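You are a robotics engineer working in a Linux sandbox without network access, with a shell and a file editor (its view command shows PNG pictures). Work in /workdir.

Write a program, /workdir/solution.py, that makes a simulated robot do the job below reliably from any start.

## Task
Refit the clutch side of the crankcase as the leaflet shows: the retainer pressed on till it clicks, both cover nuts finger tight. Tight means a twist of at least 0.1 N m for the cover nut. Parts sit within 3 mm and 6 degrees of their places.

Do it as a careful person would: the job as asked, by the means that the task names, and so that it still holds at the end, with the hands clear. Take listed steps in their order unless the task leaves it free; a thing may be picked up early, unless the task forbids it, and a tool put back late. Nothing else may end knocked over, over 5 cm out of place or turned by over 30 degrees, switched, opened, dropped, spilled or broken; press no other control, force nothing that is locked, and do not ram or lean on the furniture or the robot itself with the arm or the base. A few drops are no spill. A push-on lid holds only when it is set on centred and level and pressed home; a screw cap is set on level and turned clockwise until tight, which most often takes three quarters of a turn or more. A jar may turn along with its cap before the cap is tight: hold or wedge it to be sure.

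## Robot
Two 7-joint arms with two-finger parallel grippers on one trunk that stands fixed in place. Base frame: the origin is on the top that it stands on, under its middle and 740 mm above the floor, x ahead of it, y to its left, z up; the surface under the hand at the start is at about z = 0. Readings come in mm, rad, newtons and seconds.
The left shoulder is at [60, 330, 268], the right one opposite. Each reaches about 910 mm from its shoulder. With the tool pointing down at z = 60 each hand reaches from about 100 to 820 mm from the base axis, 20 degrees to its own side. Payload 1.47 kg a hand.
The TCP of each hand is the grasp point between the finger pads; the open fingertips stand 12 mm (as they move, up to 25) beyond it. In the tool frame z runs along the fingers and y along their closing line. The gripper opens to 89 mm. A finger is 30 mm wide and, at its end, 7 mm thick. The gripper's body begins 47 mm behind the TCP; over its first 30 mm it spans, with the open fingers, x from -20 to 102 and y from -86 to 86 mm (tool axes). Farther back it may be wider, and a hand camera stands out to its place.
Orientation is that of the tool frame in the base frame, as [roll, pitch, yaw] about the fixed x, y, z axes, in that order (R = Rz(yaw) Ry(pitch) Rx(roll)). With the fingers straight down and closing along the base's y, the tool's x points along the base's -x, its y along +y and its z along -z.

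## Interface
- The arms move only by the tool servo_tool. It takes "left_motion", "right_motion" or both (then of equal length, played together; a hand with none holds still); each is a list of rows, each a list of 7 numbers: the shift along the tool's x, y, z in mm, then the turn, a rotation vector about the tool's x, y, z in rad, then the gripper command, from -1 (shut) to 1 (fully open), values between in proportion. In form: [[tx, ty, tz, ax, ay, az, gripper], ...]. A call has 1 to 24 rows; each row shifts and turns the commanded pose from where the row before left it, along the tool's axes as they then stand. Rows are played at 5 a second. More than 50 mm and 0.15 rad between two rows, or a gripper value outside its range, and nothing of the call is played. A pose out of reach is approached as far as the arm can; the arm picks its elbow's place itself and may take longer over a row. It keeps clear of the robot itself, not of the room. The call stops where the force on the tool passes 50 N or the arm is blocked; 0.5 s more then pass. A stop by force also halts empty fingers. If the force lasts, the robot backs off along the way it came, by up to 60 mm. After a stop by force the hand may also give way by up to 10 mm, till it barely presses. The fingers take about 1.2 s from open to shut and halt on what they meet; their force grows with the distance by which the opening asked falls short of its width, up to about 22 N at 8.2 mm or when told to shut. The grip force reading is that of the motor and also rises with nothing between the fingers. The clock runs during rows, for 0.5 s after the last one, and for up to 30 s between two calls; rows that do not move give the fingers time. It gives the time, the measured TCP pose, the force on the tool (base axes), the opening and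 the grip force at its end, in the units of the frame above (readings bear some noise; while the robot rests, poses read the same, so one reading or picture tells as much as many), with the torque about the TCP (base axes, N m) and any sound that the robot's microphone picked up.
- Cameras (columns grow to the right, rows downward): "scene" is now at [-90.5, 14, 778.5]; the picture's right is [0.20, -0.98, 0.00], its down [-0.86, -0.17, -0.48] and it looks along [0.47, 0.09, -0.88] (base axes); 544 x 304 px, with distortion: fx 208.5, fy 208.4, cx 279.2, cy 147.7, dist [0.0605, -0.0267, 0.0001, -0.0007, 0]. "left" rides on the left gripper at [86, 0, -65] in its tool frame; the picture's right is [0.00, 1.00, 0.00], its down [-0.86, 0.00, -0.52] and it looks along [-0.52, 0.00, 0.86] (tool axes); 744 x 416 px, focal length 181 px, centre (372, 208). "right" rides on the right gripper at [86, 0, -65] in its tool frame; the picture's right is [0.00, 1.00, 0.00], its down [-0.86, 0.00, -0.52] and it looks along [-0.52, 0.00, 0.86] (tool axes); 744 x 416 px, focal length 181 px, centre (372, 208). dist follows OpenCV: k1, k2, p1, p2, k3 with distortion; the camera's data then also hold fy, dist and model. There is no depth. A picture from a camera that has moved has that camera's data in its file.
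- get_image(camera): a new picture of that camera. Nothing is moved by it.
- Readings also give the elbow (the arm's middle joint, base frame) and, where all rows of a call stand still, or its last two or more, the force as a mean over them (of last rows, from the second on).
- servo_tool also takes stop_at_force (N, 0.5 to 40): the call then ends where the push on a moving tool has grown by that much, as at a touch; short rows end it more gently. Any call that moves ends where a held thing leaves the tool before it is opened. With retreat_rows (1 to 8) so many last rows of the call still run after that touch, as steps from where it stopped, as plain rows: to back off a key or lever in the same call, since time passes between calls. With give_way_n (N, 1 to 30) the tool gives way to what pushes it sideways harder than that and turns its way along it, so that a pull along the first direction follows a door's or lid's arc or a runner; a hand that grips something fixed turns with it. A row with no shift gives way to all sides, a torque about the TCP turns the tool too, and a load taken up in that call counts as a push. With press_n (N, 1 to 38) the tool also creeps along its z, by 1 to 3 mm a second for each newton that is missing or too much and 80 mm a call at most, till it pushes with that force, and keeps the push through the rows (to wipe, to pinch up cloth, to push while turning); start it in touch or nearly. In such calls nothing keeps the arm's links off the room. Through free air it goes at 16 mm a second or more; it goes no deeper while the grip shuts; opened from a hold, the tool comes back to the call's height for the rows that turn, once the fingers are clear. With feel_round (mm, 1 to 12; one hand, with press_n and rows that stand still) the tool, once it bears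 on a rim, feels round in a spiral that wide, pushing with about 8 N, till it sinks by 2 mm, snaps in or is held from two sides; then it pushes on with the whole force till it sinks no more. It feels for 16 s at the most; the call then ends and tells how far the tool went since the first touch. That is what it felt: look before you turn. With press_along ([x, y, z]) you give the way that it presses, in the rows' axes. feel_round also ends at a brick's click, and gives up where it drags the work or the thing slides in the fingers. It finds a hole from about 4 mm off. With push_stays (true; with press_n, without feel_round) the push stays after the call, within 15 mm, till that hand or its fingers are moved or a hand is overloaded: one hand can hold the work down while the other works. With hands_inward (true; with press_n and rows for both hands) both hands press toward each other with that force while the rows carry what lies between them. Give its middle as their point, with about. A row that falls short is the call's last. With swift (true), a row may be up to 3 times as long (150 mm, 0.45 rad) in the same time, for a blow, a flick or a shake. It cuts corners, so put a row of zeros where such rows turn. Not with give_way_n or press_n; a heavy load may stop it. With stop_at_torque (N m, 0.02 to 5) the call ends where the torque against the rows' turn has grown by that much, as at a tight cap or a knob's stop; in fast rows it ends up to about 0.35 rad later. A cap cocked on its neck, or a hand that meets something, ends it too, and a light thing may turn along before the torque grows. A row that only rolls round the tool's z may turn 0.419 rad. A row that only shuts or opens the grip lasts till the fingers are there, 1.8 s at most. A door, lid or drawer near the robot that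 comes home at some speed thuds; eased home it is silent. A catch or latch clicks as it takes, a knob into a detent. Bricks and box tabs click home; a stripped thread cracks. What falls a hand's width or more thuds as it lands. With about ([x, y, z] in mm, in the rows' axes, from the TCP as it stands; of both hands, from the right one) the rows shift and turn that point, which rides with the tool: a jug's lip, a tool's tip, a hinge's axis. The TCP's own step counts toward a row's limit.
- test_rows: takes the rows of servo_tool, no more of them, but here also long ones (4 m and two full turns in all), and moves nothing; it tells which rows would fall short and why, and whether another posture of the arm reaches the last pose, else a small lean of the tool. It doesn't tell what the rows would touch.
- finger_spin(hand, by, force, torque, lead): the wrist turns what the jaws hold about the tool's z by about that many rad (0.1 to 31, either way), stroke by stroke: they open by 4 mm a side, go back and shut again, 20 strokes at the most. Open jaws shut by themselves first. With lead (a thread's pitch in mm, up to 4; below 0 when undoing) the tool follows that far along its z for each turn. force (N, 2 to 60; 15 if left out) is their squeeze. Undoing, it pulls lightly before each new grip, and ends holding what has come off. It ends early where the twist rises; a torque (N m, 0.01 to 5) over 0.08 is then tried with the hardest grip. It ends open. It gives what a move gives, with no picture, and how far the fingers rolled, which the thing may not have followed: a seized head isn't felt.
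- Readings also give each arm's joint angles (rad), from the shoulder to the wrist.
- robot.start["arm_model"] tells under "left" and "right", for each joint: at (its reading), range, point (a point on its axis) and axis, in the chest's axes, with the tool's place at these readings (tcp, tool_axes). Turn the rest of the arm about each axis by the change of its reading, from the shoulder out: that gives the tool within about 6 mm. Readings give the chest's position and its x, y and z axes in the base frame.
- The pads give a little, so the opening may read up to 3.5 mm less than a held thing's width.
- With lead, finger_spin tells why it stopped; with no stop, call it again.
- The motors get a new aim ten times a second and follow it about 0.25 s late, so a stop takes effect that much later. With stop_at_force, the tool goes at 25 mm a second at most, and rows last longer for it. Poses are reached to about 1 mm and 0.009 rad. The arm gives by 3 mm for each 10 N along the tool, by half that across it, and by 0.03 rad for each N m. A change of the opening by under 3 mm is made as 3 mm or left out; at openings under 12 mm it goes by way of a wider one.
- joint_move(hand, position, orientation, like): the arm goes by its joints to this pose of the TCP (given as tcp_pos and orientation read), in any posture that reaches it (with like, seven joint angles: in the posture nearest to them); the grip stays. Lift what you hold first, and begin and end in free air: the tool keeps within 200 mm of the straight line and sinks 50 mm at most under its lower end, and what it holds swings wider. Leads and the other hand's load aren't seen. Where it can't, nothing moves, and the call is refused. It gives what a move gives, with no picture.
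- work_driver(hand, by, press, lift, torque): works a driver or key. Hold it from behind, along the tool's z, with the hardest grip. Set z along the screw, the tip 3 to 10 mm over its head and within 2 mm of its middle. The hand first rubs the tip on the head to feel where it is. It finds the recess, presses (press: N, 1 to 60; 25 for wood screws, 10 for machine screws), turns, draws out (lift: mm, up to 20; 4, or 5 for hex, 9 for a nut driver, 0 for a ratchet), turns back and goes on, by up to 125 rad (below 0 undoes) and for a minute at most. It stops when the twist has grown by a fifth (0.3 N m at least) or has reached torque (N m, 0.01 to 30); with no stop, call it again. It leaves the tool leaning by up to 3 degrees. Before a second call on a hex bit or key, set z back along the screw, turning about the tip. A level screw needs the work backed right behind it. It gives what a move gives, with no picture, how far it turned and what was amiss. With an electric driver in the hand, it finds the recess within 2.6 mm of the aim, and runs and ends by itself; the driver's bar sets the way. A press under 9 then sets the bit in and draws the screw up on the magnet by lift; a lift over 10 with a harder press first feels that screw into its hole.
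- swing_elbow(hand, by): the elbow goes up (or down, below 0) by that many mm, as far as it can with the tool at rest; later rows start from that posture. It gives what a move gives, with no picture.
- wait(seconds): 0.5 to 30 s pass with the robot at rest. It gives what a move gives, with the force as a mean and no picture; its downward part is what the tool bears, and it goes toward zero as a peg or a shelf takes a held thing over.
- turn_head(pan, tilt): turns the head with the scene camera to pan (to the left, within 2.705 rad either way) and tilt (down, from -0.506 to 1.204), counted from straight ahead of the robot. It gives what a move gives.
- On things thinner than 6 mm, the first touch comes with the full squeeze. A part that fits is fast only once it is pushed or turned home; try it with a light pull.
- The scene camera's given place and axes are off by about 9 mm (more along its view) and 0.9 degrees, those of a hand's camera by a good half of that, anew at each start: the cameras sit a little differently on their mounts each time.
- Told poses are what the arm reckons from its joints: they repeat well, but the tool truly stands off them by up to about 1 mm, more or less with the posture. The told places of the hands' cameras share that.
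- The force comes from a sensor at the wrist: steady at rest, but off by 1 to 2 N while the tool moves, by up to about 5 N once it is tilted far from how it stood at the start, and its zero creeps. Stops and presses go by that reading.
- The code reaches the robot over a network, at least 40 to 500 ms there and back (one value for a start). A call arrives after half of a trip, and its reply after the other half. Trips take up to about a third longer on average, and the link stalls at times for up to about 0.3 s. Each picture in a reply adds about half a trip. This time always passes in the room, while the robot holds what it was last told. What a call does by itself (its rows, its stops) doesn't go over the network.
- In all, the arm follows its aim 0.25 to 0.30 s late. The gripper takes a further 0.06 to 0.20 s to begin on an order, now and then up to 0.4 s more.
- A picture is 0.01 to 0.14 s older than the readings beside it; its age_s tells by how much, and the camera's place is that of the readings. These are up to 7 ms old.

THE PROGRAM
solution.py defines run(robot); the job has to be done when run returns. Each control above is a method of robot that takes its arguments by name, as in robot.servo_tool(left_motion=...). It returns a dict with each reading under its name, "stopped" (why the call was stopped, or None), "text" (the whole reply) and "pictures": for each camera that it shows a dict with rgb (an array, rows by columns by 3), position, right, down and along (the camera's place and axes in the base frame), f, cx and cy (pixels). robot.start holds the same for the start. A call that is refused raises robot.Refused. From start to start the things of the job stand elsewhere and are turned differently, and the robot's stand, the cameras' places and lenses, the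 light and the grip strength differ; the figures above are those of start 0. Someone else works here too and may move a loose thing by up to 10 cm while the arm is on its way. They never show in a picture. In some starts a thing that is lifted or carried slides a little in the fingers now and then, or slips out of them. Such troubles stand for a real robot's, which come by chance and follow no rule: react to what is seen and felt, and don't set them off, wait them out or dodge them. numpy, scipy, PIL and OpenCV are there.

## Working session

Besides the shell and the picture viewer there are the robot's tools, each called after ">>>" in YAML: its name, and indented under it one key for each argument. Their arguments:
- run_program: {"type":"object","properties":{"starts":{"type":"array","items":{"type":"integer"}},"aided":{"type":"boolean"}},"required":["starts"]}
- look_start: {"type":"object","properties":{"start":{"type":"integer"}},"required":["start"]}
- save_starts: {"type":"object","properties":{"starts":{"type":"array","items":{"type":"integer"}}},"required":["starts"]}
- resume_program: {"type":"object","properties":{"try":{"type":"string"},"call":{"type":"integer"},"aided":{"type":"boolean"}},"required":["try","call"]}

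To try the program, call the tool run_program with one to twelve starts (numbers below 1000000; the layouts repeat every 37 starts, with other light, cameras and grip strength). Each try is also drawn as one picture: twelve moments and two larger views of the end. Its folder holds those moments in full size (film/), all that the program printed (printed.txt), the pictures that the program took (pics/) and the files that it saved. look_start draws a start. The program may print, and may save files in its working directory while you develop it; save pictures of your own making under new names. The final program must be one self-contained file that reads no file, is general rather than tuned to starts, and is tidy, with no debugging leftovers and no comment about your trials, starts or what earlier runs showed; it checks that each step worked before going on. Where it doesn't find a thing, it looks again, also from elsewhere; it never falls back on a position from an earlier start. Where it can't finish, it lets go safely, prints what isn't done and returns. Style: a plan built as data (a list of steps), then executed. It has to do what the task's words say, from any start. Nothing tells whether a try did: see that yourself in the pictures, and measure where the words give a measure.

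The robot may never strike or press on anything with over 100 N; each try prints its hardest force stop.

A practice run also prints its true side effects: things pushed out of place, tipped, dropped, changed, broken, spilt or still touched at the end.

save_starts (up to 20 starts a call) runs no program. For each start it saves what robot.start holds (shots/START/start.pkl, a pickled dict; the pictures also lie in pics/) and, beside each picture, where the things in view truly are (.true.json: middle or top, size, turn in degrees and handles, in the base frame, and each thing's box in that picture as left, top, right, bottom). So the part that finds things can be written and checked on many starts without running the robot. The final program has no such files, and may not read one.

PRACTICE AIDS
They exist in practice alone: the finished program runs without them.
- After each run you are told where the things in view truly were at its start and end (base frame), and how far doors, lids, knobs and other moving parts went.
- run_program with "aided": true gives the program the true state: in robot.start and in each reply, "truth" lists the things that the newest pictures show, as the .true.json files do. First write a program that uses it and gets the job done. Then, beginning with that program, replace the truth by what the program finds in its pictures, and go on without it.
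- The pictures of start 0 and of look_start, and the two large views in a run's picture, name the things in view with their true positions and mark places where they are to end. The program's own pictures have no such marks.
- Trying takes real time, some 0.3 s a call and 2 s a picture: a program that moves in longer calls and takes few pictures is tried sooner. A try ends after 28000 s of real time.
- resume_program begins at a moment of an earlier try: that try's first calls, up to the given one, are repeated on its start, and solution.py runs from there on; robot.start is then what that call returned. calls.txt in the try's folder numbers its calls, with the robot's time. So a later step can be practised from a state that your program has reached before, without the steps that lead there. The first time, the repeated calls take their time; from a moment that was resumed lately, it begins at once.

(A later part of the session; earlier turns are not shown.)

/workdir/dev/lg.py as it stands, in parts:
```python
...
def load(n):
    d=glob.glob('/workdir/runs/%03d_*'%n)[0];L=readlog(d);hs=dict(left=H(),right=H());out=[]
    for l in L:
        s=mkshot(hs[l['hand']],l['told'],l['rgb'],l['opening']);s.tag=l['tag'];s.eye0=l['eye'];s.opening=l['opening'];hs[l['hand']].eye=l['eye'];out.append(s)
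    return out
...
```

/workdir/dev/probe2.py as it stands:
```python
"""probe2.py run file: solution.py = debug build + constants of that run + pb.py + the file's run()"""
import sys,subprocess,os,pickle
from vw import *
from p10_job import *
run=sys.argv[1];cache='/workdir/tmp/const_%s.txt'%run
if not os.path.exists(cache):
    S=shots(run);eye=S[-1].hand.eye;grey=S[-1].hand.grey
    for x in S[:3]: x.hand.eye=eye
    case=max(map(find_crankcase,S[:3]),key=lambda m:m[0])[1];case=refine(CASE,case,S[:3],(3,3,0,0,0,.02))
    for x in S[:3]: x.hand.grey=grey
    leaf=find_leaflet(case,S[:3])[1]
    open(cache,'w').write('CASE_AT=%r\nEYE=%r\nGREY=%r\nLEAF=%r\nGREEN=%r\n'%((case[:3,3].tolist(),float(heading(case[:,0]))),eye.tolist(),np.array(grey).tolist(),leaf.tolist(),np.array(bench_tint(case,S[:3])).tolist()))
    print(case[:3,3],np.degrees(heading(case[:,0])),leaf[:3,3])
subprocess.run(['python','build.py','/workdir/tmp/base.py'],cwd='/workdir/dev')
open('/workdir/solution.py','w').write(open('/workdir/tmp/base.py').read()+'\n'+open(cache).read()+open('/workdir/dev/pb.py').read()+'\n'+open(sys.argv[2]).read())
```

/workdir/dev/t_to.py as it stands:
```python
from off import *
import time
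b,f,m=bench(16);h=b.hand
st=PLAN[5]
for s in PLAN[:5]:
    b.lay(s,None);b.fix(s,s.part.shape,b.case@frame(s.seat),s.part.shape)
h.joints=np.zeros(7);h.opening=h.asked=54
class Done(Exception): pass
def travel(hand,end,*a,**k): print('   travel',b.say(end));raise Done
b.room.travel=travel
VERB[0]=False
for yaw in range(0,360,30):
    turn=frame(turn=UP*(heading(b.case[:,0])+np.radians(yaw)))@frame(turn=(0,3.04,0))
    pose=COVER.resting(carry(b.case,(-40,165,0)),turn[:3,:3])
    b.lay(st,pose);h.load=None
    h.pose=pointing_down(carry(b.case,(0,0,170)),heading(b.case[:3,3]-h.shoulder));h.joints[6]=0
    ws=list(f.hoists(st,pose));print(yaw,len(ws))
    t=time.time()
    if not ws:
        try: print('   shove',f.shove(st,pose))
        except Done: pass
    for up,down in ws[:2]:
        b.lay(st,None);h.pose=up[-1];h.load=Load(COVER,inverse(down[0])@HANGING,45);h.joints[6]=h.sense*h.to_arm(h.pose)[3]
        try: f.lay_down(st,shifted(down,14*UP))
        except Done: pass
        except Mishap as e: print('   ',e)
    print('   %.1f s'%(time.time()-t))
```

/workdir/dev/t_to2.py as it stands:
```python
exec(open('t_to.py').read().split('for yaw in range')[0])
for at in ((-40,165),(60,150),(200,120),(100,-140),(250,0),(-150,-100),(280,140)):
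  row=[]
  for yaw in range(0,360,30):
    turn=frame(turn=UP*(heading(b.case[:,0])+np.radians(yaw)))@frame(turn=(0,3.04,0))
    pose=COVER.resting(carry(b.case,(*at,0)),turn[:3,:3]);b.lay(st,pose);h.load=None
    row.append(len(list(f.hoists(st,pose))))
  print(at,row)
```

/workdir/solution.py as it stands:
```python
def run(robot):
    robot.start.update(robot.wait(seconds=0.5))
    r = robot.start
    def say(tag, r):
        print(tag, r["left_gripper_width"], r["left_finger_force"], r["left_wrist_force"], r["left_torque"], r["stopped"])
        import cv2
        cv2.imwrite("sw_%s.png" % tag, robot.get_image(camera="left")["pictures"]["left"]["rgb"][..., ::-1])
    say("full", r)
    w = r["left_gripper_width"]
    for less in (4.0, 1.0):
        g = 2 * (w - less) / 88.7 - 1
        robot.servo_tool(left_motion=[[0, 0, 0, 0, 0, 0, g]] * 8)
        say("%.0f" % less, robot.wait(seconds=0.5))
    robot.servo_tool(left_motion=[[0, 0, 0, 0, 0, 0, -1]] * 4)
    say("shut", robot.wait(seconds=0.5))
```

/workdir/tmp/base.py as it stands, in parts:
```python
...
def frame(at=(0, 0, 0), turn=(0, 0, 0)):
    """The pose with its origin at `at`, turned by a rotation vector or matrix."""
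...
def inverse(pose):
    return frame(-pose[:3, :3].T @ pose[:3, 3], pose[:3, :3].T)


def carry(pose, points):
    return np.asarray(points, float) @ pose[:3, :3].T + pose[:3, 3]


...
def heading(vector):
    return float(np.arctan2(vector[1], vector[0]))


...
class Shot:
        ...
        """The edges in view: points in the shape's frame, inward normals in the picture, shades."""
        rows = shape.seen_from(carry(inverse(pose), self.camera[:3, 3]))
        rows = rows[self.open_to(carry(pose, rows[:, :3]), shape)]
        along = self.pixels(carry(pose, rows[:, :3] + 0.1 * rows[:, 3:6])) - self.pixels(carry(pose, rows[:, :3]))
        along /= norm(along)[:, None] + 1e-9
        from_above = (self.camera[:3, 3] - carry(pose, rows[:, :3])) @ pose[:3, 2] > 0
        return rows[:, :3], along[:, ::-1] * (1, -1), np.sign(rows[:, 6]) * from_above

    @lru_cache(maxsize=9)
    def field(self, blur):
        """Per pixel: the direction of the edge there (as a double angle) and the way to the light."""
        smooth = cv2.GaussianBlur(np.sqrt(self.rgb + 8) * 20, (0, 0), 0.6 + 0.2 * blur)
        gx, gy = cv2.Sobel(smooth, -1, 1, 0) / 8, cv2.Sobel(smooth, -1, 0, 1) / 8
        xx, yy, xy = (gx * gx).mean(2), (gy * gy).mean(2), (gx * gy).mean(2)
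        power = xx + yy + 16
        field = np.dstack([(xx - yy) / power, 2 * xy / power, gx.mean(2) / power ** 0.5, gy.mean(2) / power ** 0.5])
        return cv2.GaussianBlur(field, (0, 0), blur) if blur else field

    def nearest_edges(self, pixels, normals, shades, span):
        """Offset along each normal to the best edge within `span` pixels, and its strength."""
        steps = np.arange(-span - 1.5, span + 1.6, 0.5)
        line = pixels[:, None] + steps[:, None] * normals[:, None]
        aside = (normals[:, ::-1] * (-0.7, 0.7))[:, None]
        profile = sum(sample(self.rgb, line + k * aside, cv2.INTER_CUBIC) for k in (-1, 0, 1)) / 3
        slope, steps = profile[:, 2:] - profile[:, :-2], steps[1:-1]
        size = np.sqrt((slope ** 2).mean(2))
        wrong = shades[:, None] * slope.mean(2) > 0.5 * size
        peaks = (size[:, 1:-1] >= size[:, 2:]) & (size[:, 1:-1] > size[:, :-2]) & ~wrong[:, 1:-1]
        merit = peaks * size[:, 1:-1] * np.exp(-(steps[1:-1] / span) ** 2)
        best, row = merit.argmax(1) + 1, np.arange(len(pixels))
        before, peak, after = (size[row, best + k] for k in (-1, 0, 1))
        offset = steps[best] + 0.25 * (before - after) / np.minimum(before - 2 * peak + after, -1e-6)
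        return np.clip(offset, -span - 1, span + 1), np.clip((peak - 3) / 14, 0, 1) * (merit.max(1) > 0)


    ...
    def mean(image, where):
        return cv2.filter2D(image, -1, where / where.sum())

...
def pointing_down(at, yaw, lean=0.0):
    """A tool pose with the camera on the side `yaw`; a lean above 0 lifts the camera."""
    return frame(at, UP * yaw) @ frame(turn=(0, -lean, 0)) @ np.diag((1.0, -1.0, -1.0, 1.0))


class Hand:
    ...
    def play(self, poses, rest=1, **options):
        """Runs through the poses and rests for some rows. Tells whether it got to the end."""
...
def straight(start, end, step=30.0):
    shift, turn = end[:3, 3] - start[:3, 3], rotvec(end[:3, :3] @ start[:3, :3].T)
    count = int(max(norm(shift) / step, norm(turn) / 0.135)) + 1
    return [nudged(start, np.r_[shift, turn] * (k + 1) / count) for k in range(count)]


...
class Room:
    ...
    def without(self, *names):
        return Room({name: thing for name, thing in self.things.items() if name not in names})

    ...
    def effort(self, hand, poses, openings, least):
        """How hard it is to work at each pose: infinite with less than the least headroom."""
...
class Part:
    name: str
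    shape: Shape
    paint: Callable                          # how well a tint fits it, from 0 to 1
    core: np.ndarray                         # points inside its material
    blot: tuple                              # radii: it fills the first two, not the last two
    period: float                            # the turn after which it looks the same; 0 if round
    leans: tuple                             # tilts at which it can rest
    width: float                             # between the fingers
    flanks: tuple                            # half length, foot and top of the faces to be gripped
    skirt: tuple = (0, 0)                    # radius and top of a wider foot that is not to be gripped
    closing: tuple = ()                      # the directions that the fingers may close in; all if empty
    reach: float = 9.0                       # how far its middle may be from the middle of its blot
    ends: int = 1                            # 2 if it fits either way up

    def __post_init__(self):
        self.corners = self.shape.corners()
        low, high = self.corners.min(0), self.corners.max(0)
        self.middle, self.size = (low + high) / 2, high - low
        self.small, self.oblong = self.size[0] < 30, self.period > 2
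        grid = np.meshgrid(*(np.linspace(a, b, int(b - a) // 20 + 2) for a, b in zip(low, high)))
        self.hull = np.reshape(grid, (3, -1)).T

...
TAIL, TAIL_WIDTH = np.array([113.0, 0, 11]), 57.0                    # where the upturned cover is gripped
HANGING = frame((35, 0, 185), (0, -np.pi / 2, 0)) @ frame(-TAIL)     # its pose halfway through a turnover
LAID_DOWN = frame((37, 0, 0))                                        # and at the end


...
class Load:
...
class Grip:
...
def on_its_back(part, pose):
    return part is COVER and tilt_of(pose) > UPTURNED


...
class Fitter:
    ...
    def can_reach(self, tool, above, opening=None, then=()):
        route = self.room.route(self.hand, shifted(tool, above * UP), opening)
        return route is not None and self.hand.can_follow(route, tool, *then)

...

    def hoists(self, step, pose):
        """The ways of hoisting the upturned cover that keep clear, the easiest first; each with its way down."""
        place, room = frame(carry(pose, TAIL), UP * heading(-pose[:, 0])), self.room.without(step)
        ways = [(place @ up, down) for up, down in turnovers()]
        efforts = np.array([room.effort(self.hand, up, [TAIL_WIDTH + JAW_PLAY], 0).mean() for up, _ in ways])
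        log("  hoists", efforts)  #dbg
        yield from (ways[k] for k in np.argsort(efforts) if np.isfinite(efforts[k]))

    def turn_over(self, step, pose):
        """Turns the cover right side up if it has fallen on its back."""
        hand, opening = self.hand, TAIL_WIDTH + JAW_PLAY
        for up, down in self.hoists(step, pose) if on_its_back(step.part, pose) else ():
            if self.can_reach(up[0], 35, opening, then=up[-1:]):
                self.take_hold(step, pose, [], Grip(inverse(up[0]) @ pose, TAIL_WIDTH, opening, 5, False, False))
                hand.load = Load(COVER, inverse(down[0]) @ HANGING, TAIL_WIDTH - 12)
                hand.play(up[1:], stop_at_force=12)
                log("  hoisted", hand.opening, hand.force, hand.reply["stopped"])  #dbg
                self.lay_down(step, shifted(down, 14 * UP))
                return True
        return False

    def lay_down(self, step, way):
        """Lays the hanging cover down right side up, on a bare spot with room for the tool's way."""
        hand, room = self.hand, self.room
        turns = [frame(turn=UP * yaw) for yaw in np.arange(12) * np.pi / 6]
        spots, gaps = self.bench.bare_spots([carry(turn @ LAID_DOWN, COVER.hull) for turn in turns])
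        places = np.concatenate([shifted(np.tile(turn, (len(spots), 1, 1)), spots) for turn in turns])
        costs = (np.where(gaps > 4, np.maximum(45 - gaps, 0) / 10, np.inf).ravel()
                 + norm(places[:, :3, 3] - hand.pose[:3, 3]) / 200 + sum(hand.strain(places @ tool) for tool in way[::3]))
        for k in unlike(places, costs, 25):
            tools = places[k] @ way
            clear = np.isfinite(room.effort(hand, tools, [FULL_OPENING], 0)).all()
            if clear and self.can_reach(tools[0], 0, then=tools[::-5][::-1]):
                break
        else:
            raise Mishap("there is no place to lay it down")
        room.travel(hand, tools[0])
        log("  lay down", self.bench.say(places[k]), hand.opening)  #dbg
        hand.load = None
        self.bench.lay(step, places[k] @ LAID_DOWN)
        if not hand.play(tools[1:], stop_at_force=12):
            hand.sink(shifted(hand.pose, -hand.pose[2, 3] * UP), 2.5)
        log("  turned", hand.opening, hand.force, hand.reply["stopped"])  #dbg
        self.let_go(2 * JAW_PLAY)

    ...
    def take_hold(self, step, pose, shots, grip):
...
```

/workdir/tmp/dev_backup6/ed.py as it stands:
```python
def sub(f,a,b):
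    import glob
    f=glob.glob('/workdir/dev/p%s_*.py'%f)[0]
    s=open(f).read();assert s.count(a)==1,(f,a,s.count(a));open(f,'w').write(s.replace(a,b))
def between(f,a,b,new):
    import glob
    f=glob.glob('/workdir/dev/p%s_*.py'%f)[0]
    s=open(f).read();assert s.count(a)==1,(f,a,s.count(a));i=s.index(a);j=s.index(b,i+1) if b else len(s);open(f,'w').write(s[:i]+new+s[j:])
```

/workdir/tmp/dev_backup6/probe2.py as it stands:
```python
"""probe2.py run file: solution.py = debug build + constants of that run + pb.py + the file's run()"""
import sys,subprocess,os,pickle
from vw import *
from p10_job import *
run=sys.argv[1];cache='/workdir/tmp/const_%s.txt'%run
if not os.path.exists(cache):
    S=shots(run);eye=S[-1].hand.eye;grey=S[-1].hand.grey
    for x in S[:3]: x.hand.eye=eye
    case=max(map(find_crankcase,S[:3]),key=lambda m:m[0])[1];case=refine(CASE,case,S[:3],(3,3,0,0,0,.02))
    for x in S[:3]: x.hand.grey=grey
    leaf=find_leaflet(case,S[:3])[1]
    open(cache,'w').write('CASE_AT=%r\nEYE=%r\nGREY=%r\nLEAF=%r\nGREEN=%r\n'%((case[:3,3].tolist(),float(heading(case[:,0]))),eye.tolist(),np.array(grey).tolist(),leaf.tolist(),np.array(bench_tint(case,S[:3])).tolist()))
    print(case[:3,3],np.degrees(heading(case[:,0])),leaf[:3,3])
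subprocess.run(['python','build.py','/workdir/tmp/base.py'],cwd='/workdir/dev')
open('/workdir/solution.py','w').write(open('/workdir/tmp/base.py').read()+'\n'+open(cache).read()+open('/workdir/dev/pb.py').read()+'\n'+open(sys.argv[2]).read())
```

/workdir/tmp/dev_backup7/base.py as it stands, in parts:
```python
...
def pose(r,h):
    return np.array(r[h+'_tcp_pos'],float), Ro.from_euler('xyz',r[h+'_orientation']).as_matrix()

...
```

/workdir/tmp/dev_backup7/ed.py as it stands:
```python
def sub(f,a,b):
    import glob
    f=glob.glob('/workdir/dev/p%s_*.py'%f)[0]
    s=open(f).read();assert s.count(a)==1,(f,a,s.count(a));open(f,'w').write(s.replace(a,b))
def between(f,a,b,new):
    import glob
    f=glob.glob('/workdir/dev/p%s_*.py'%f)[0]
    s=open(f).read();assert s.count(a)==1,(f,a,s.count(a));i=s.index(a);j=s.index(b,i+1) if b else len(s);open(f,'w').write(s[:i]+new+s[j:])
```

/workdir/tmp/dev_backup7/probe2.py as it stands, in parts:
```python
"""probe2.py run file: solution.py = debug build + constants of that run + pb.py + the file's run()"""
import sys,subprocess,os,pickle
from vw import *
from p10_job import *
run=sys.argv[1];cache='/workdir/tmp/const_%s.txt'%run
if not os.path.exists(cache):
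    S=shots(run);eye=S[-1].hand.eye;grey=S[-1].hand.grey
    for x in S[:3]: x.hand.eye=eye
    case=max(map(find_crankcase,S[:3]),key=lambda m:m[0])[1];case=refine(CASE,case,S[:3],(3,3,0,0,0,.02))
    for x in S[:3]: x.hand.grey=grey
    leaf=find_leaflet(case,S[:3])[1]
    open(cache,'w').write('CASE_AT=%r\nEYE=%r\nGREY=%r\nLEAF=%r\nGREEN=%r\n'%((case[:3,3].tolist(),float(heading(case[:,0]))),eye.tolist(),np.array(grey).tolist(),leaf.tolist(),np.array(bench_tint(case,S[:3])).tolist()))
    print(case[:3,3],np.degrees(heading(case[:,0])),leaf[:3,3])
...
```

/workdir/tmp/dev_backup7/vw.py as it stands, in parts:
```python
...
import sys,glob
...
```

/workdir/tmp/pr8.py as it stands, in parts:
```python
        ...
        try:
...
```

```bash
cd /workdir/runs/069*; ls . film; cd /workdir/dev; grep -n "COVER" p2_shapes.py p3_vision.py | head; sed -n '/def cover/,/^$/p' p2_shapes.py; grep -n "turned\|hoisted\|shut\|held" ../runs/048*/debug.txt | head -20
```

```text
.:
calls.txt
film
film.png
pics
printed.txt
solution.py
sw_1.png
sw_4.png
sw_full.png
sw_shut.png

film:
00_964s.png
01_964s.png
02_964s.png
03_1016s.png
04_1016s.png
05_1016s.png
06_1016s.png
07_1016s.png
08_1016s.png
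09_1052s.png
10_1052s.png
11_1052s.png
p2_shapes.py:13:COVER_OUTLINE = np.array([(135, -20.1), (135, 20.1), (25.2, 44.2), (-63.1, 50.2),
p2_shapes.py:99:    shape = Shape(3.5).block(COVER_OUTLINE, 0, 22.5).outline(COVER_OUTLINE, 22.5, gap=5).outline(COVER_OUTLINE, 0, gap=5)
def cover_nut():
    head = polygon(7.1, 6, phase=np.pi / 6)
    shape = Shape(1.2).rod(8.3, 0, 1.2, flanks=False).circle(8.3, 1.2, dark=LIGHT)
    for corner in head:
        shape.post(corner, 3, 10)
    shape.block(head, 1.2, 11.8).outline(head, 11.8, LIGHT, 0.6)
    return shape.circle(3.85, 11.8, dark=DARK).circle(3.85, 0).circle(8.3, 0, count=20)
12:  grip? cost 8.73 leans [-0.  0.] tool [ 72.6 183.2  46.9] tilt 180.0 yaw 52.0 held [ 0.    0.   47.29] open 64.5 later inf
22:  grip? cost 8.71 leans [-0.  0.] tool [104.  181.9  46.9] tilt 180.0 yaw 53.8 held [ 0.    0.   47.29] open 64.5 later inf
32:  grip? cost 8.73 leans [-0.  0.] tool [121.  186.   46.9] tilt 180.0 yaw 46.8 held [ 0.    0.   47.29] open 64.5 later inf
42:  grip? cost 8.68 leans [-0.  0.] tool [159.8 182.2  46.9] tilt 180.0 yaw 55.3 held [ 0.    0.   47.29] open 64.5 later inf
52:  grip? cost 8.70 leans [-0.  0.] tool [190.9 188.   46.9] tilt 180.0 yaw 44.2 held [ 0.    0.   47.29] open 64.5 later inf
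65:  grip? cost 8.71 leans [-0.  0.] tool [196.7 189.8  46.9] tilt 180.0 yaw 40.9 held [ 0.    0.   47.29] open 64.5 later inf
77:  grip? cost 8.70 leans [-0.  0.] tool [234.2 182.3  46.9] tilt 180.0 yaw 139.4 held [ 0.    0.   47.29] open 64.5 later inf
89:  grip? cost 8.70 leans [-0.  0.] tool [234.3 183.6  46.9] tilt 180.0 yaw 139.7 held [ 0.    0.   47.29] open 64.5 later inf
101:  grip? cost 8.64 leans [-0.  0.] tool [232.6 181.   46.9] tilt 180.0 yaw 122.9 held [ 0.    0.   47.29] open 64.5 later inf
113:  grip? cost 8.64 leans [-0.  0.] tool [231.7 182.1  46.9] tilt 180.0 yaw 123.2 held [ 0.    0.   47.29] open 64.5 later inf
125:  grip? cost 8.72 leans [-0.  0.] tool [236.7 171.5  46.9] tilt 180.0 yaw 144.2 held [ 0.    0.   47.29] open 64.5 later inf
140:  grip? cost 8.71 leans [-0.  0.] tool [240.3 171.1  46.9] tilt 180.0 yaw 142.7 held [ 0.    0.   47.29] open 64.5 later inf
150:  shut 56.8 [ 0.14 -0.72  0.7 ] [-1.   1.   2.5]
152:  held [-110.92    0.8    -4.88]
153:  turned 0.0 [-0.4 -0.1  0.5] stopped in row 13 (left hand): the force on the tool changed by as much as was asked; the commanded pose now lies on the row's line, as far along as the tool got
162:  grip? cost 8.63 leans [-0.  0.] tool [371.3 244.6  46.9] tilt 180.0 yaw 102.9 held [ 0.    0.   47.29] open 64.5 later inf
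172:  grip? cost 8.63 leans [-0.  0.] tool [371.5 243.   46.9] tilt 180.0 yaw 102.4 held [ 0.    0.   47.29] open 64.5 later inf
182:  grip? cost 8.63 leans [-0.  0.] tool [371.7 221.7  46.9] tilt 180.0 yaw 101.7 held [ 0.    0.   47.29] open 64.5 later inf
192:  grip? cost 8.63 leans [-0.  0.] tool [371.9 222.4  46.9] tilt 180.0 yaw 102.0 held [ 0.    0.   47.29] open 64.5 later inf
204:  grip? cost 8.62 leans [-0.  0.] tool [347.4 224.7  46.9] tilt 180.0 yaw 100.5 held [ 0.    0.   47.29] open 64.5 later inf
```

View /workdir/runs/069_start1052/sw_full.png

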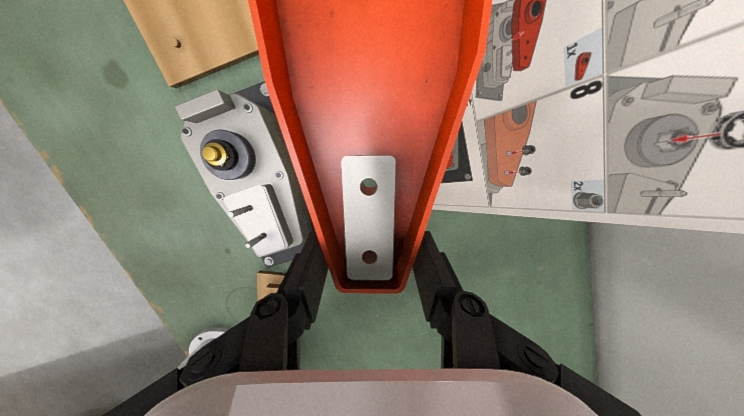

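```bash
cd /workdir/dev; cat p5_room.py; sed -n 1,26p p4_hand.py; sed -n 135,150p p4_hand.py; sed -n '/^class Part/,/^BEARING/p' p3_vision.py | head -70
```

```text
from p4_hand import *
#---
# ---------------------------------------------------------------- keeping clear

CELL, CORNER, CELLS = 2.0, np.array([-400.0, -1200.0]), (800, 1200)
MARGINS = (2, 5, 10, 15, 22)                 # by which obstacles are widened, level by level
LOWEST_FLIGHT, TOO_TALL = 42.0, 400.0


def finger_points(opening):
    profile = ((0, 0), (3.5, 0), (7, 0), (7, 8), (12, 17), (12, 28), (20, 38), (0, 10), (0, 22))
    return np.array([(x, side * (opening / 2 + out), tip_reach(opening) - back)
                     for x in np.linspace(-15, 15, 9) for side in (1, -1) for out, back in profile])


def body_points(opening):
    half, tip = opening / 2, tip_reach(opening)
    links = [(x, side * (half + out), tip - back) for x in (-16, 0, 16) for side in (1, -1)
             for out, back in ((12, 46), (26, 54), (36, 62))]
    body = [(x, y, z) for xs, z in (((-20, 0, 20), -46), ((-38, 38), -76), ((-38, 38), -125))
            for x in xs for y in np.linspace(-54, 54, 7)]
    camera = [(x, y, z) for x, z, half in ((48, -72, 26), (66, -72, 26), (84, -61, 19), (102, -60, 19), (106, -90, 26))
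              for y in np.linspace(-half, half, 4)]
    wrist = [(x, y, z) for x, y in polygon(48, 8) for z in (-170, -215, -260)]
    return np.array(links + body + camera + wrist)


def carry_all(poses, points):
    return points @ poses[:, :3, :3].transpose(0, 2, 1) + poses[:, None, :3, 3]


class Room:
    """What stands where on the bench, kept as maps of height."""

    def __init__(self, things=()):
        self.things, self._maps = dict(things), {}

    def put(self, name, shape, pose):
        self.things[name], self._maps = (shape, pose), {}

    def remove(self, name):
        if self.things.pop(name, None):
            self._maps = {}

    def without(self, *names):
        return Room({name: thing for name, thing in self.things.items() if name not in names})

    def map(self, level):
        """Heights, widened by the level's margin. The arms get none: the robot keeps clear of itself."""
        if None not in self._maps:
            solids = [carry(pose, [(*corner, z) for corner in corners for z in (foot, top)])
                      for shape, pose in self.things.values() for corners, foot, top in shape.solids]
            heights = self._maps[None] = np.zeros(CELLS, np.float32)
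            for points in sorted(solids, key=lambda points: points[:, 2].max()):
                hull = cv2.convexHull(np.round((points[:, 1::-1] - CORNER[::-1]) / CELL * 16).astype(np.int32))
                cv2.fillConvexPoly(heights, hull, float(points[:, 2].max()), shift=4)
        if level not in self._maps:
            widened = cv2.dilate(self.without(*SIDES).map(None), disc(MARGINS[level] / CELL))
            self._maps[level] = np.maximum(widened, self._maps[None])
        return self._maps[level]

    def height(self, points, level=None):
        cell = np.clip(np.rint((points[..., :2] - CORNER) / CELL).astype(int), 0, np.subtract(CELLS, 1))
        return self.map(level)[cell[..., 0], cell[..., 1]]

    def gap(self, points, level):
        return (points[..., 2] - self.height(points, level)).min(-1)

    def headroom(self, hand, poses, opening, level, wide):
        """How far the hand could sink from each pose before it meets something: the fingers
        with the margin of one level, the rest of the hand and its arm with a wider one."""
        wrist = hand.wrist(poses)[:, None]
        centres = wrist + np.linspace(0, 0.6, 5)[:, None] * (hand.shoulder - wrist)
        ball = np.r_[np.c_[polygon(45, 8), np.full(8, -25)], [(0, 0, -50)]]
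        arm = (centres[:, :, None] + ball).reshape(len(poses), 5 * len(ball), 3)
        bulk = np.concatenate([carry_all(poses, body_points(opening)), arm], 1)
        return np.minimum(self.gap(carry_all(poses, finger_points(opening)), level), self.gap(bulk, wide) - 2)

    def effort(self, hand, poses, openings, least):
        """How hard it is to work at each pose: infinite with less than the least headroom."""
        efforts = hand.strain(poses)
        for some in np.array_split(np.flatnonzero(np.isfinite(efforts)), len(poses) // 400 + 1):
            tight, roomy = (np.min([self.headroom(hand, poses[some], opening, *levels) for opening in openings], 0)
                            for levels in ((0, 1), (1, 3)))
            efforts[some] += np.where(tight > least, np.clip(-roomy / 4, 0, 1.2) + np.maximum(-tight / 5, 0), np.inf)
        return efforts

    def lift_for(self, hand, poses, opening):
        """How much higher each pose has to be to be passed through at speed."""
        points = finger_points(opening)
        gap = self.headroom(hand, poses, opening, 3, 4)
        if hand.load:
            outline = carry(hand.load.held, hand.load.part.hull)
            gap = np.minimum(gap, self.gap(carry_all(poses, outline), 4))
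            points = np.vstack([points, outline])
        return np.maximum(np.maximum(16 - gap, LOWEST_FLIGHT - carry_all(poses, points)[..., 2].min(1)), 0)

    def route(self, hand, end, opening=None):
        """Poses that lead up, across and down to `end`, no higher than need be."""
        openings = {hand.opening, hand.opening if opening is None else opening}
        turn = np.copysign(1.6, hand.state()[3] + hand.to_arm(end)[3])
        for tuck in (None, (180,), (175, turn), (175, -turn)):
            poses = hand.swing(end, tuck)
            lift = np.max([self.lift_for(hand, poses, each) for each in openings], 0)
            if lift.max() < TOO_TALL:
                break
        else:
            return None
        way = np.r_[0, np.cumsum(norm(np.diff(poses[:, :2, 3], axis=0)) + 8)]
        poses[:, 2, 3] = (poses[:, 2, 3] + lift - 0.6 * np.maximum(np.abs(way - way[:, None]) - 20, 0)).max(1)
        corners = [hand.pose, *poses, end]
        return [pose for a, b in zip(corners, corners[1:]) if np.abs(a - b).max() > 1e-6
                for pose in straight(a, b, 40.0 if abs(a[2, 3] - b[2, 3]) < 30 else 30.0)] or [end]

    def travel(self, hand, end, opening=None, rest=1):
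        """Goes to a pose in free air; the fingers take the new opening on the way."""
        route = self.route(hand, end, opening)
        if opening is not None:
            hand.asked = min(opening, FULL_OPENING)
        if route is None:
            raise Mishap("no way leads there")
        if not hand.follow(route, rest):
            reason = hand.reply["stopped"] or "the arm could not get there"
            raise Setback(reason) if "force" in reason else Mishap(reason)
        if rest:
            hand.raise_elbow(70)
        if hand.wrist_flipped():
            log("  wound", hand.joints, hand.to_arm(hand.pose))  #dbg
            raise Mishap("the wrist has flipped over")

    def regroup(self, hand, bearing):
        """Brings the arm to its plainest posture: as far as it can by rows, then by its joints."""
        pose = hand.from_arm([400, bearing, 460, 0, 0, 0])
        route = self.route(hand, pose)
        if hand.wrist_flipped() or not (hand.can_follow(route) and hand.follow(route, 1)):
            hand.rise(max(380 - hand.pose[2, 3], 0))
        if hand.pose[2, 3] > 230:
            hand.unwind(pose)


def disc(radius):
    ticks = np.arange(-int(radius), int(radius) + 1)
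    return (np.hypot(ticks, ticks[:, None]) <= radius + 0.3).astype(np.uint8)
from p3_vision import *
#---
# ---------------------------------------------------------------- the hands

SIDES = ("left", "right")
FULL_OPENING = 89.0
WRIST_BACK, WRIST_ASIDE = 247.0, 76.0        # from the TCP to the wrist's middle
WRIST_NEAR, WRIST_FAR = 118.0, 643.0         # from the shoulder to the wrist's middle
UPPER_ARM, FOREARM, ELBOW_BULK = 297.0, 351.0, 130.0
FOREARM_DROOP = 0.222                        # of the forearm's axis, from the line elbow to wrist
MOST_TURN = 2.8                              # of the camera, from the arm's outer side


class Mishap(Exception):
    """Something did not go as meant; the step starts afresh."""


class Setback(Mishap):
    """A mishap that is not to be risked often: a thing is nowhere to be found, or the hand has met something."""


def pointing_down(at, yaw, lean=0.0):
    """A tool pose with the camera on the side `yaw`; a lean above 0 lifts the camera."""
    return frame(at, UP * yaw) @ frame(turn=(0, -lean, 0)) @ np.diag((1.0, -1.0, -1.0, 1.0))


        grip = float(np.clip(2 * self.asked / FULL_OPENING - 1, -1, 1))
        return [[*map(float, step[:3, 3]), *map(float, rotvec(step)), grip] for step in steps]

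    def can_follow(self, route, *then):
        """Whether the arm can follow a route, and go on from its end to some more poses."""
        if route is None or any(ease.min() < min(ease[0], 0) for ease in self.posture(np.array([self.pose, *route, *then]))):
            log("  no route" if route is None else "  bad posture")  #dbg
            return False
        picked = np.unique(np.linspace(0, len(route) - 1, 24 - len(then)).round().astype(int))
        try:
            reply = self.robot.test_rows(**{self.name + "_motion": self.rows([*(route[k] for k in picked), *then])})
        except self.robot.Refused:
            return False
        if "every row is in reach" not in reply["text"]: log("  test_rows", self.to_arm([route[-1], *then][-1]), self.joints, reply["text"][:200].replace("\n", " "))  #dbg
        return "every row is in reach" in reply["text"]
```

```bash
cd /workdir/dev; export OMP_NUM_THREADS=1; python - <<'EOF'
from ed import *
between(9,'@lru_cache\ndef turnovers','@lru_cache\ndef touches','''@lru_cache
def turnovers():
    """Pairs of ways for the tool, from the upturned cover's tail, with x toward its nose. On the first it is
    hoisted; on the second it is tipped past upright, and laid down about its nose, turning between the pads."""
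    def way(side, stops):
        corners = [pointing_down((ahead, 0, up), np.pi * (side > 0), side * pitch) @ frame(-18 * UP)
                   for ahead, up, pitch in stops]
        return np.array(corners[:1] + [tool for a, b in zip(corners, corners[1:]) for tool in straight(a, b, 20)])

    def down(side, first):
        arc = [(176 * np.cos(slope) - 22, 176 * np.sin(slope) + 12, pitch)
               for slope, pitch in np.linspace((1.1, first + TIP_OVER), (0.2, 0.7 + 0.2 * side), 10)]
        return way(side, [(35, 199, first), (35, 199, first + TIP_OVER), *arc])

    return [(way(side, [(0, 0, first), (35, 185, first)]), down(side, first))
            for side, first in ((-1, -0.9), (-1, -0.6), (1, -0.55), (-1, -0.3), (1, -0.3))]


''')
sub(9,'''HANGING = frame((35, 0, 185), (0, -np.pi / 2, 0)) @ frame(-TAIL)     # its pose halfway through a turnover
''','''HANGING = frame((35, 0, 185), (0, -np.pi / 2, 0)) @ frame(-TAIL)     # its pose if it swings down as it is hoisted
''')
sub(9,'''LAID_DOWN = frame((37, 0, 0))                                        # and at the end
''','''LAID_DOWN = frame((37, 0, 0))                                        # and when it has been turned over
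TIP_OVER = 1.95                                                      # the turn that takes it past upright
''')
sub(9,'''    width: float

    def leans''','''    width: float
    swings: tuple = ()                       # other such poses that its weight may turn it to

    def outline(self):
        return np.vstack([carry(held, self.part.hull) for held in (self.held, *self.swings)])

    def leans''')
sub(5,'outline = carry(hand.load.held, hand.load.part.hull)','outline = hand.load.outline()')
sub(10,'''                hand.load = Load(COVER, inverse(down[0]) @ HANGING, TAIL_WIDTH - 12)
''','''                hanging = inverse(turnovers()[0][0][0]) @ HANGING
''') if False else None
between(10,'    def hoists(self','    def lay_down','''    def hoists(self, step, pose):
        """The ways of hoisting the upturned cover that keep clear, the easiest first; each with its way down,
        and with the pose in the tool at which the cover may come to hang."""
        place, room = frame(carry(pose, TAIL), UP * heading(-pose[:, 0])), self.room.without(step)
        ways = [(place @ up, down, inverse(up[-1]) @ HANGING) for up, down in turnovers()]
        efforts = np.array([room.effort(self.hand, way[0], [TAIL_WIDTH + JAW_PLAY], 0).mean() for way in ways])
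        log("  hoists", efforts)  #dbg
        efforts += 0.3 * np.arange(len(ways))
        yield from (ways[k] for k in np.argsort(efforts) if np.isfinite(efforts[k]))

    def turn_over(self, step, pose):
        """Turns the cover right side up if it has fallen on its back."""
        hand, opening = self.hand, TAIL_WIDTH + JAW_PLAY
        for up, down, hanging in self.hoists(step, pose) if on_its_back(step.part, pose) else ():
            if self.can_reach(up[0], 35, opening, then=up[-1:]):
                self.take_hold(step, pose, [], Grip(inverse(up[0]) @ pose, TAIL_WIDTH, opening, 5, False, False))
                hand.load = Load(COVER, hand.load.held, TAIL_WIDTH - 12, (hanging,))
                hand.play(up[1:], stop_at_force=12)
                log("  hoisted", hand.opening, hand.force, hand.reply["stopped"])  #dbg
                self.lay_down(step, down)
                return True
        return False

''')
EOF
sed -i 's/for up,down in ws\[:2\]:/for up,down,hang in ws[:3]:/; s/h.load=Load(COVER,inverse(down\[0\])@HANGING,45)/h.load=Load(COVER,inverse(up[0])@pose,45,(hang,))/; s/f.lay_down(st,shifted(down,14\*UP))/f.lay_down(st,down)/' t_to.py; cat off.py | head -50; python t_to2.py | tail -7; python t_to.py 2>&1 | tail -50
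```

```text
"""offline bench for planning tests"""
import builtins,sys;sys.path.insert(0,'/workdir/dev')
builtins.log=lambda *a:print(*a) if VERB[0] else None
VERB=[True]
from data import *
from p10_job import *
import time
F={**pickle.load(open('../tmp/fitsa.pkl','rb')),**pickle.load(open('../tmp/fitsb.pkl','rb'))}
BY=dict(bearing=BEARING,drum=DRUM,sprocket=SPROCKET,retainer=RETAINER,plate=PLATE,cover=COVER,nut=NUT)
class Rob:
    Refused=KeyError
    def __init__(s,n): s.start=pickle.load(open('/workdir/shots/%d/start.pkl'%n,'rb'))
    def test_rows(s,**k): return dict(text='every row is in reach')
def bench(n):
    m=layout(n);r=Rob(n);b=Bench(r);h=b.hand=b.worker=[x for x in b.hands if x.name==m['hand'].name][0];b.helper=[x for x in b.hands if x is not h][0]
    b.case,h.eye=F[n,'cal'];m['hand'].eye=h.eye
    b.helper.wall=h.wall=find_wall(b.case,[Shot(x,r.start['pictures'][x.name],89) for x in b.hands]);b.room.put('wall',WALL,h.wall)
    sh=m['survey'];h.grey=m['hand'].grey=grey_tint(b.case,sh[:3]);b.green=bench_tint(b.case,sh[:3])
    b.fix('case',crankcase_bulk(),b.case,CASE);b.room.put('leaflet',leaflet_bulk(),m['leaf'])
    h.screens['leaflet']=PAGE_EDGES,m['leaf']@ON_STAND;h.screens['pole']=POLE,np.eye(4)
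    for e in b.hands:
        foot=frame(e.shoulder*(1,1,0));b.room.put(e.name,ARM_FOOT,foot);h.screens[e.name]=ARM_FOOT,foot
    for x in m['shots']: x.screens=list(h.screens.values())
    b.view=TopView(b.case,b.ground,b.green,sh)
    for k,o in enumerate(b.view.boards()): b.fix(('board',k),Shape(1).block(o,0,10),np.eye(4))
    steps=list(PLAN)
    for k,(nm,t,ss) in enumerate(m['parts']):
        st=[s for s in steps if s.part is BY[nm]]
        if not st: continue
        steps.remove(st[0])
        if (n,k) in F: b.lay(st[0],F[n,k])
    h.pose=pointing_down(carry(b.case,(0,0,170)),heading(b.case[:3,3]-h.shoulder))
    return b,Fitter(r,b),m
(-40, 165) [2, 5, 0, 0, 0, 0, 3, 0, 0, 0, 0, 0]
(60, 150) [5, 0, 0, 0, 0, 0, 5, 0, 0, 0, 0, 0]
(200, 120) [4, 0, 0, 0, 0, 2, 5, 5, 5, 0, 0, 4]
(100, -140) [2, 5, 5, 5, 0, 0, 0, 0, 0, 0, 0, 0]
(250, 0) [0, 0, 0, 0, 0, 0, 4, 5, 5, 2, 0, 0]
(-150, -100) [0, 4, 5, 5, 2, 0, 0, 0, 0, 0, 0, 0]
(280, 140) [5, 2, 0, 0, 0, 5, 5, 5, 5, 2, 0, 2]
0 2
   travel [ 52.7 139.7 216.2] tilt 162.8 yaw -164.9
   travel [437.  -15.  216.2] tilt 162.8 yaw 45.1
   0.5 s
30 5
   travel [-102.8 -134.8  210.2] tilt 128.4 yaw -134.9
   travel [461.5   9.6 213.9] tilt 145.6 yaw 45.1
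   travel [ 20.7 138.6 214.3] tilt 148.5 yaw -164.9
   0.8 s
60 0
   shove False
   0.0 s
90 0
   shove False
   0.0 s
120 0
   shove False
   0.0 s
150 0
   shove False
   0.0 s
180 3
   travel [437.  -15.  216.2] tilt 162.8 yaw 45.1
   travel [378.1   1.9 214.3] tilt 148.5 yaw 135.1
   travel [ 52.7 139.7 216.2] tilt 162.8 yaw -164.9
   0.7 s
210 0
   shove False
   0.0 s
240 0
   shove False
   0.0 s
270 0
   shove False
   0.0 s
300 0
   shove False
   0.0 s
330 0
   shove False
   0.0 s
```

```bash
cd /workdir/dev; export OMP_NUM_THREADS=1; python probe2.py 063_start1052 ../tmp/pr8.py
```

```text
2204 lines
```

>>> resume_program:
  try: "063_start1052"
  call: 446

```text
start 1052: the program ran to its end; ended at 1081 s after 58 calls; force stops 0; side effects: none; picture: runs/070_start1052/film.png
truly, at the start (base frame, mm): needle bearing middle [644.0, 302.0, 7.0], turned -69.0 degrees; clutch drum middle [359.0, 427.0, 13.0], turned 20.0 degrees; rim sprocket middle [749.0, 442.0, 4.0], turned -101.0 degrees; steel side plate middle [234.0, 270.0, 23.0], turned -161.0 degrees; sprocket cover middle [344.0, -13.0, 18.0], turned -49.0 degrees; push-on retainer middle [387.0, 161.0, 5.0], turned -5.0 degrees; cover nut middle [457.0, 107.0, 6.0], turned 87.0 degrees; cover nut middle [362.0, 120.0, 6.0], turned -90.0 degrees; clutch leaflet middle [733.0, 176.0, 133.0], turned -136.0 degrees; square parts board middle [624.0, 528.0, 8.0], turned -135.0 degrees
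truly, at the end (base frame, mm): clutch drum middle [464.0, 390.0, 68.0], turned -75.0 degrees; rim sprocket middle [464.0, 390.0, 73.0], turned -75.0 degrees; steel side plate middle [401.0, 326.0, 71.0], turned -135.0 degrees; sprocket cover middle [168.0, 18.0, 18.0], turned -91.0 degrees; push-on retainer middle [465.0, 390.0, 86.0], turned -48.0 degrees; narrow parts board middle [193.0, 256.0, 11.0], turned -161.0 degrees
found [ 46.7 172.2  34.8] tilt 174.1 yaw -18.5
True
found [447.9  26.2   1.6] tilt 0.1 yaw 44.5
```

```bash
cd /workdir/runs/070*; cut -c1-260 debug.txt | tail -18
```

```text
  inspect cover 0.68 0.75 [ 46.7 172.2  34.8] tilt 174.1 yaw -18.5
!! found [ 46.7 172.2  34.8] tilt 174.1 yaw -18.5
  hoists [ inf  inf  inf 0.14 0.45]
  again [0.32 0.39 2.98] 0.53
  shut 56.3 [ 0.14  0.08 -0.12] [ 0.  -0.5  0.3]
  again [-0.23  0.61 -0.22] 0.45
  held [112.95  -1.2   29.94]
  hoisted 56.3 [ 0.  -0.7 -1.5] None
  raise elbow [ 1.74 -1.11 -0.59  2.85 -0.55  1.05  0.02] 729.9144010969427
  raised [ 1.21 -0.94 -0.11  2.88  0.04  0.93 -0.46] 800.5266531112715
  lay down [416.  -8.   0.] tilt 0.0 yaw 44.8 56.3
  turned 54.2 [-0.4 -0.4 -1. ] None
!! True
  inspect cover 0.69 0.69 [448.1  26.1   1.5] tilt 0.4 yaw 44.5
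  raise elbow [ 2.31 -0.53 -1.13  2.69 -0.33  0.95 -2.15] 572.694015337102
  raised [ 1.95 -0.32 -0.74  2.7  -0.02  0.91 -2.4 ] 604.0458578399293
  inspect cover 0.73 0.66 [447.9  26.2   1.6] tilt 0.1 yaw 44.5
!! found [447.9  26.2   1.6] tilt 0.1 yaw 44.5
```

View /workdir/runs/070_start1052/film.png

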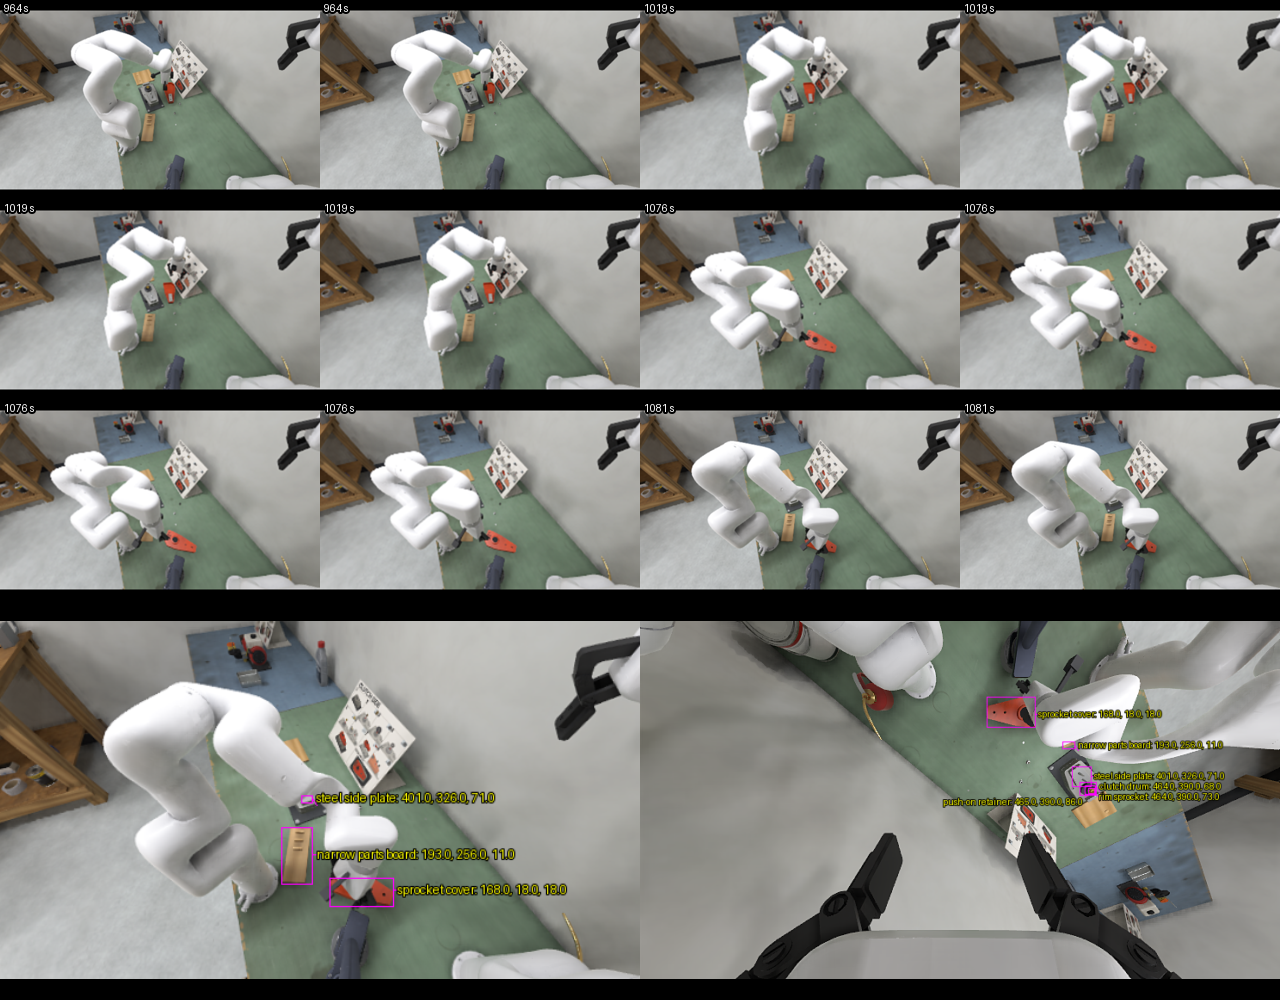

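```bash
cd /workdir/dev; export OMP_NUM_THREADS=1; python build.py final; cp -r /workdir/dev /workdir/tmp/dev_backup8 2>/dev/null; cp ../solution.py ../tmp/final_c.py; awk 'length>125' ../solution.py | wc -l; grep -n "log(\|dbg\|open(\|pickle" ../solution.py | head; python -m pyflakes ../solution.py 2>&1 | head; python -c "import ast;ast.parse(open('../solution.py').read())"
```

```text
2145 lines
0
332:        light = np.log(sample(self.rgb, pixels.reshape(len(pixels), -1, 2)).reshape(points.shape) + 12)
476:    light = np.log(view.mean(2) + 10)
python3.13: No module named pyflakes
```

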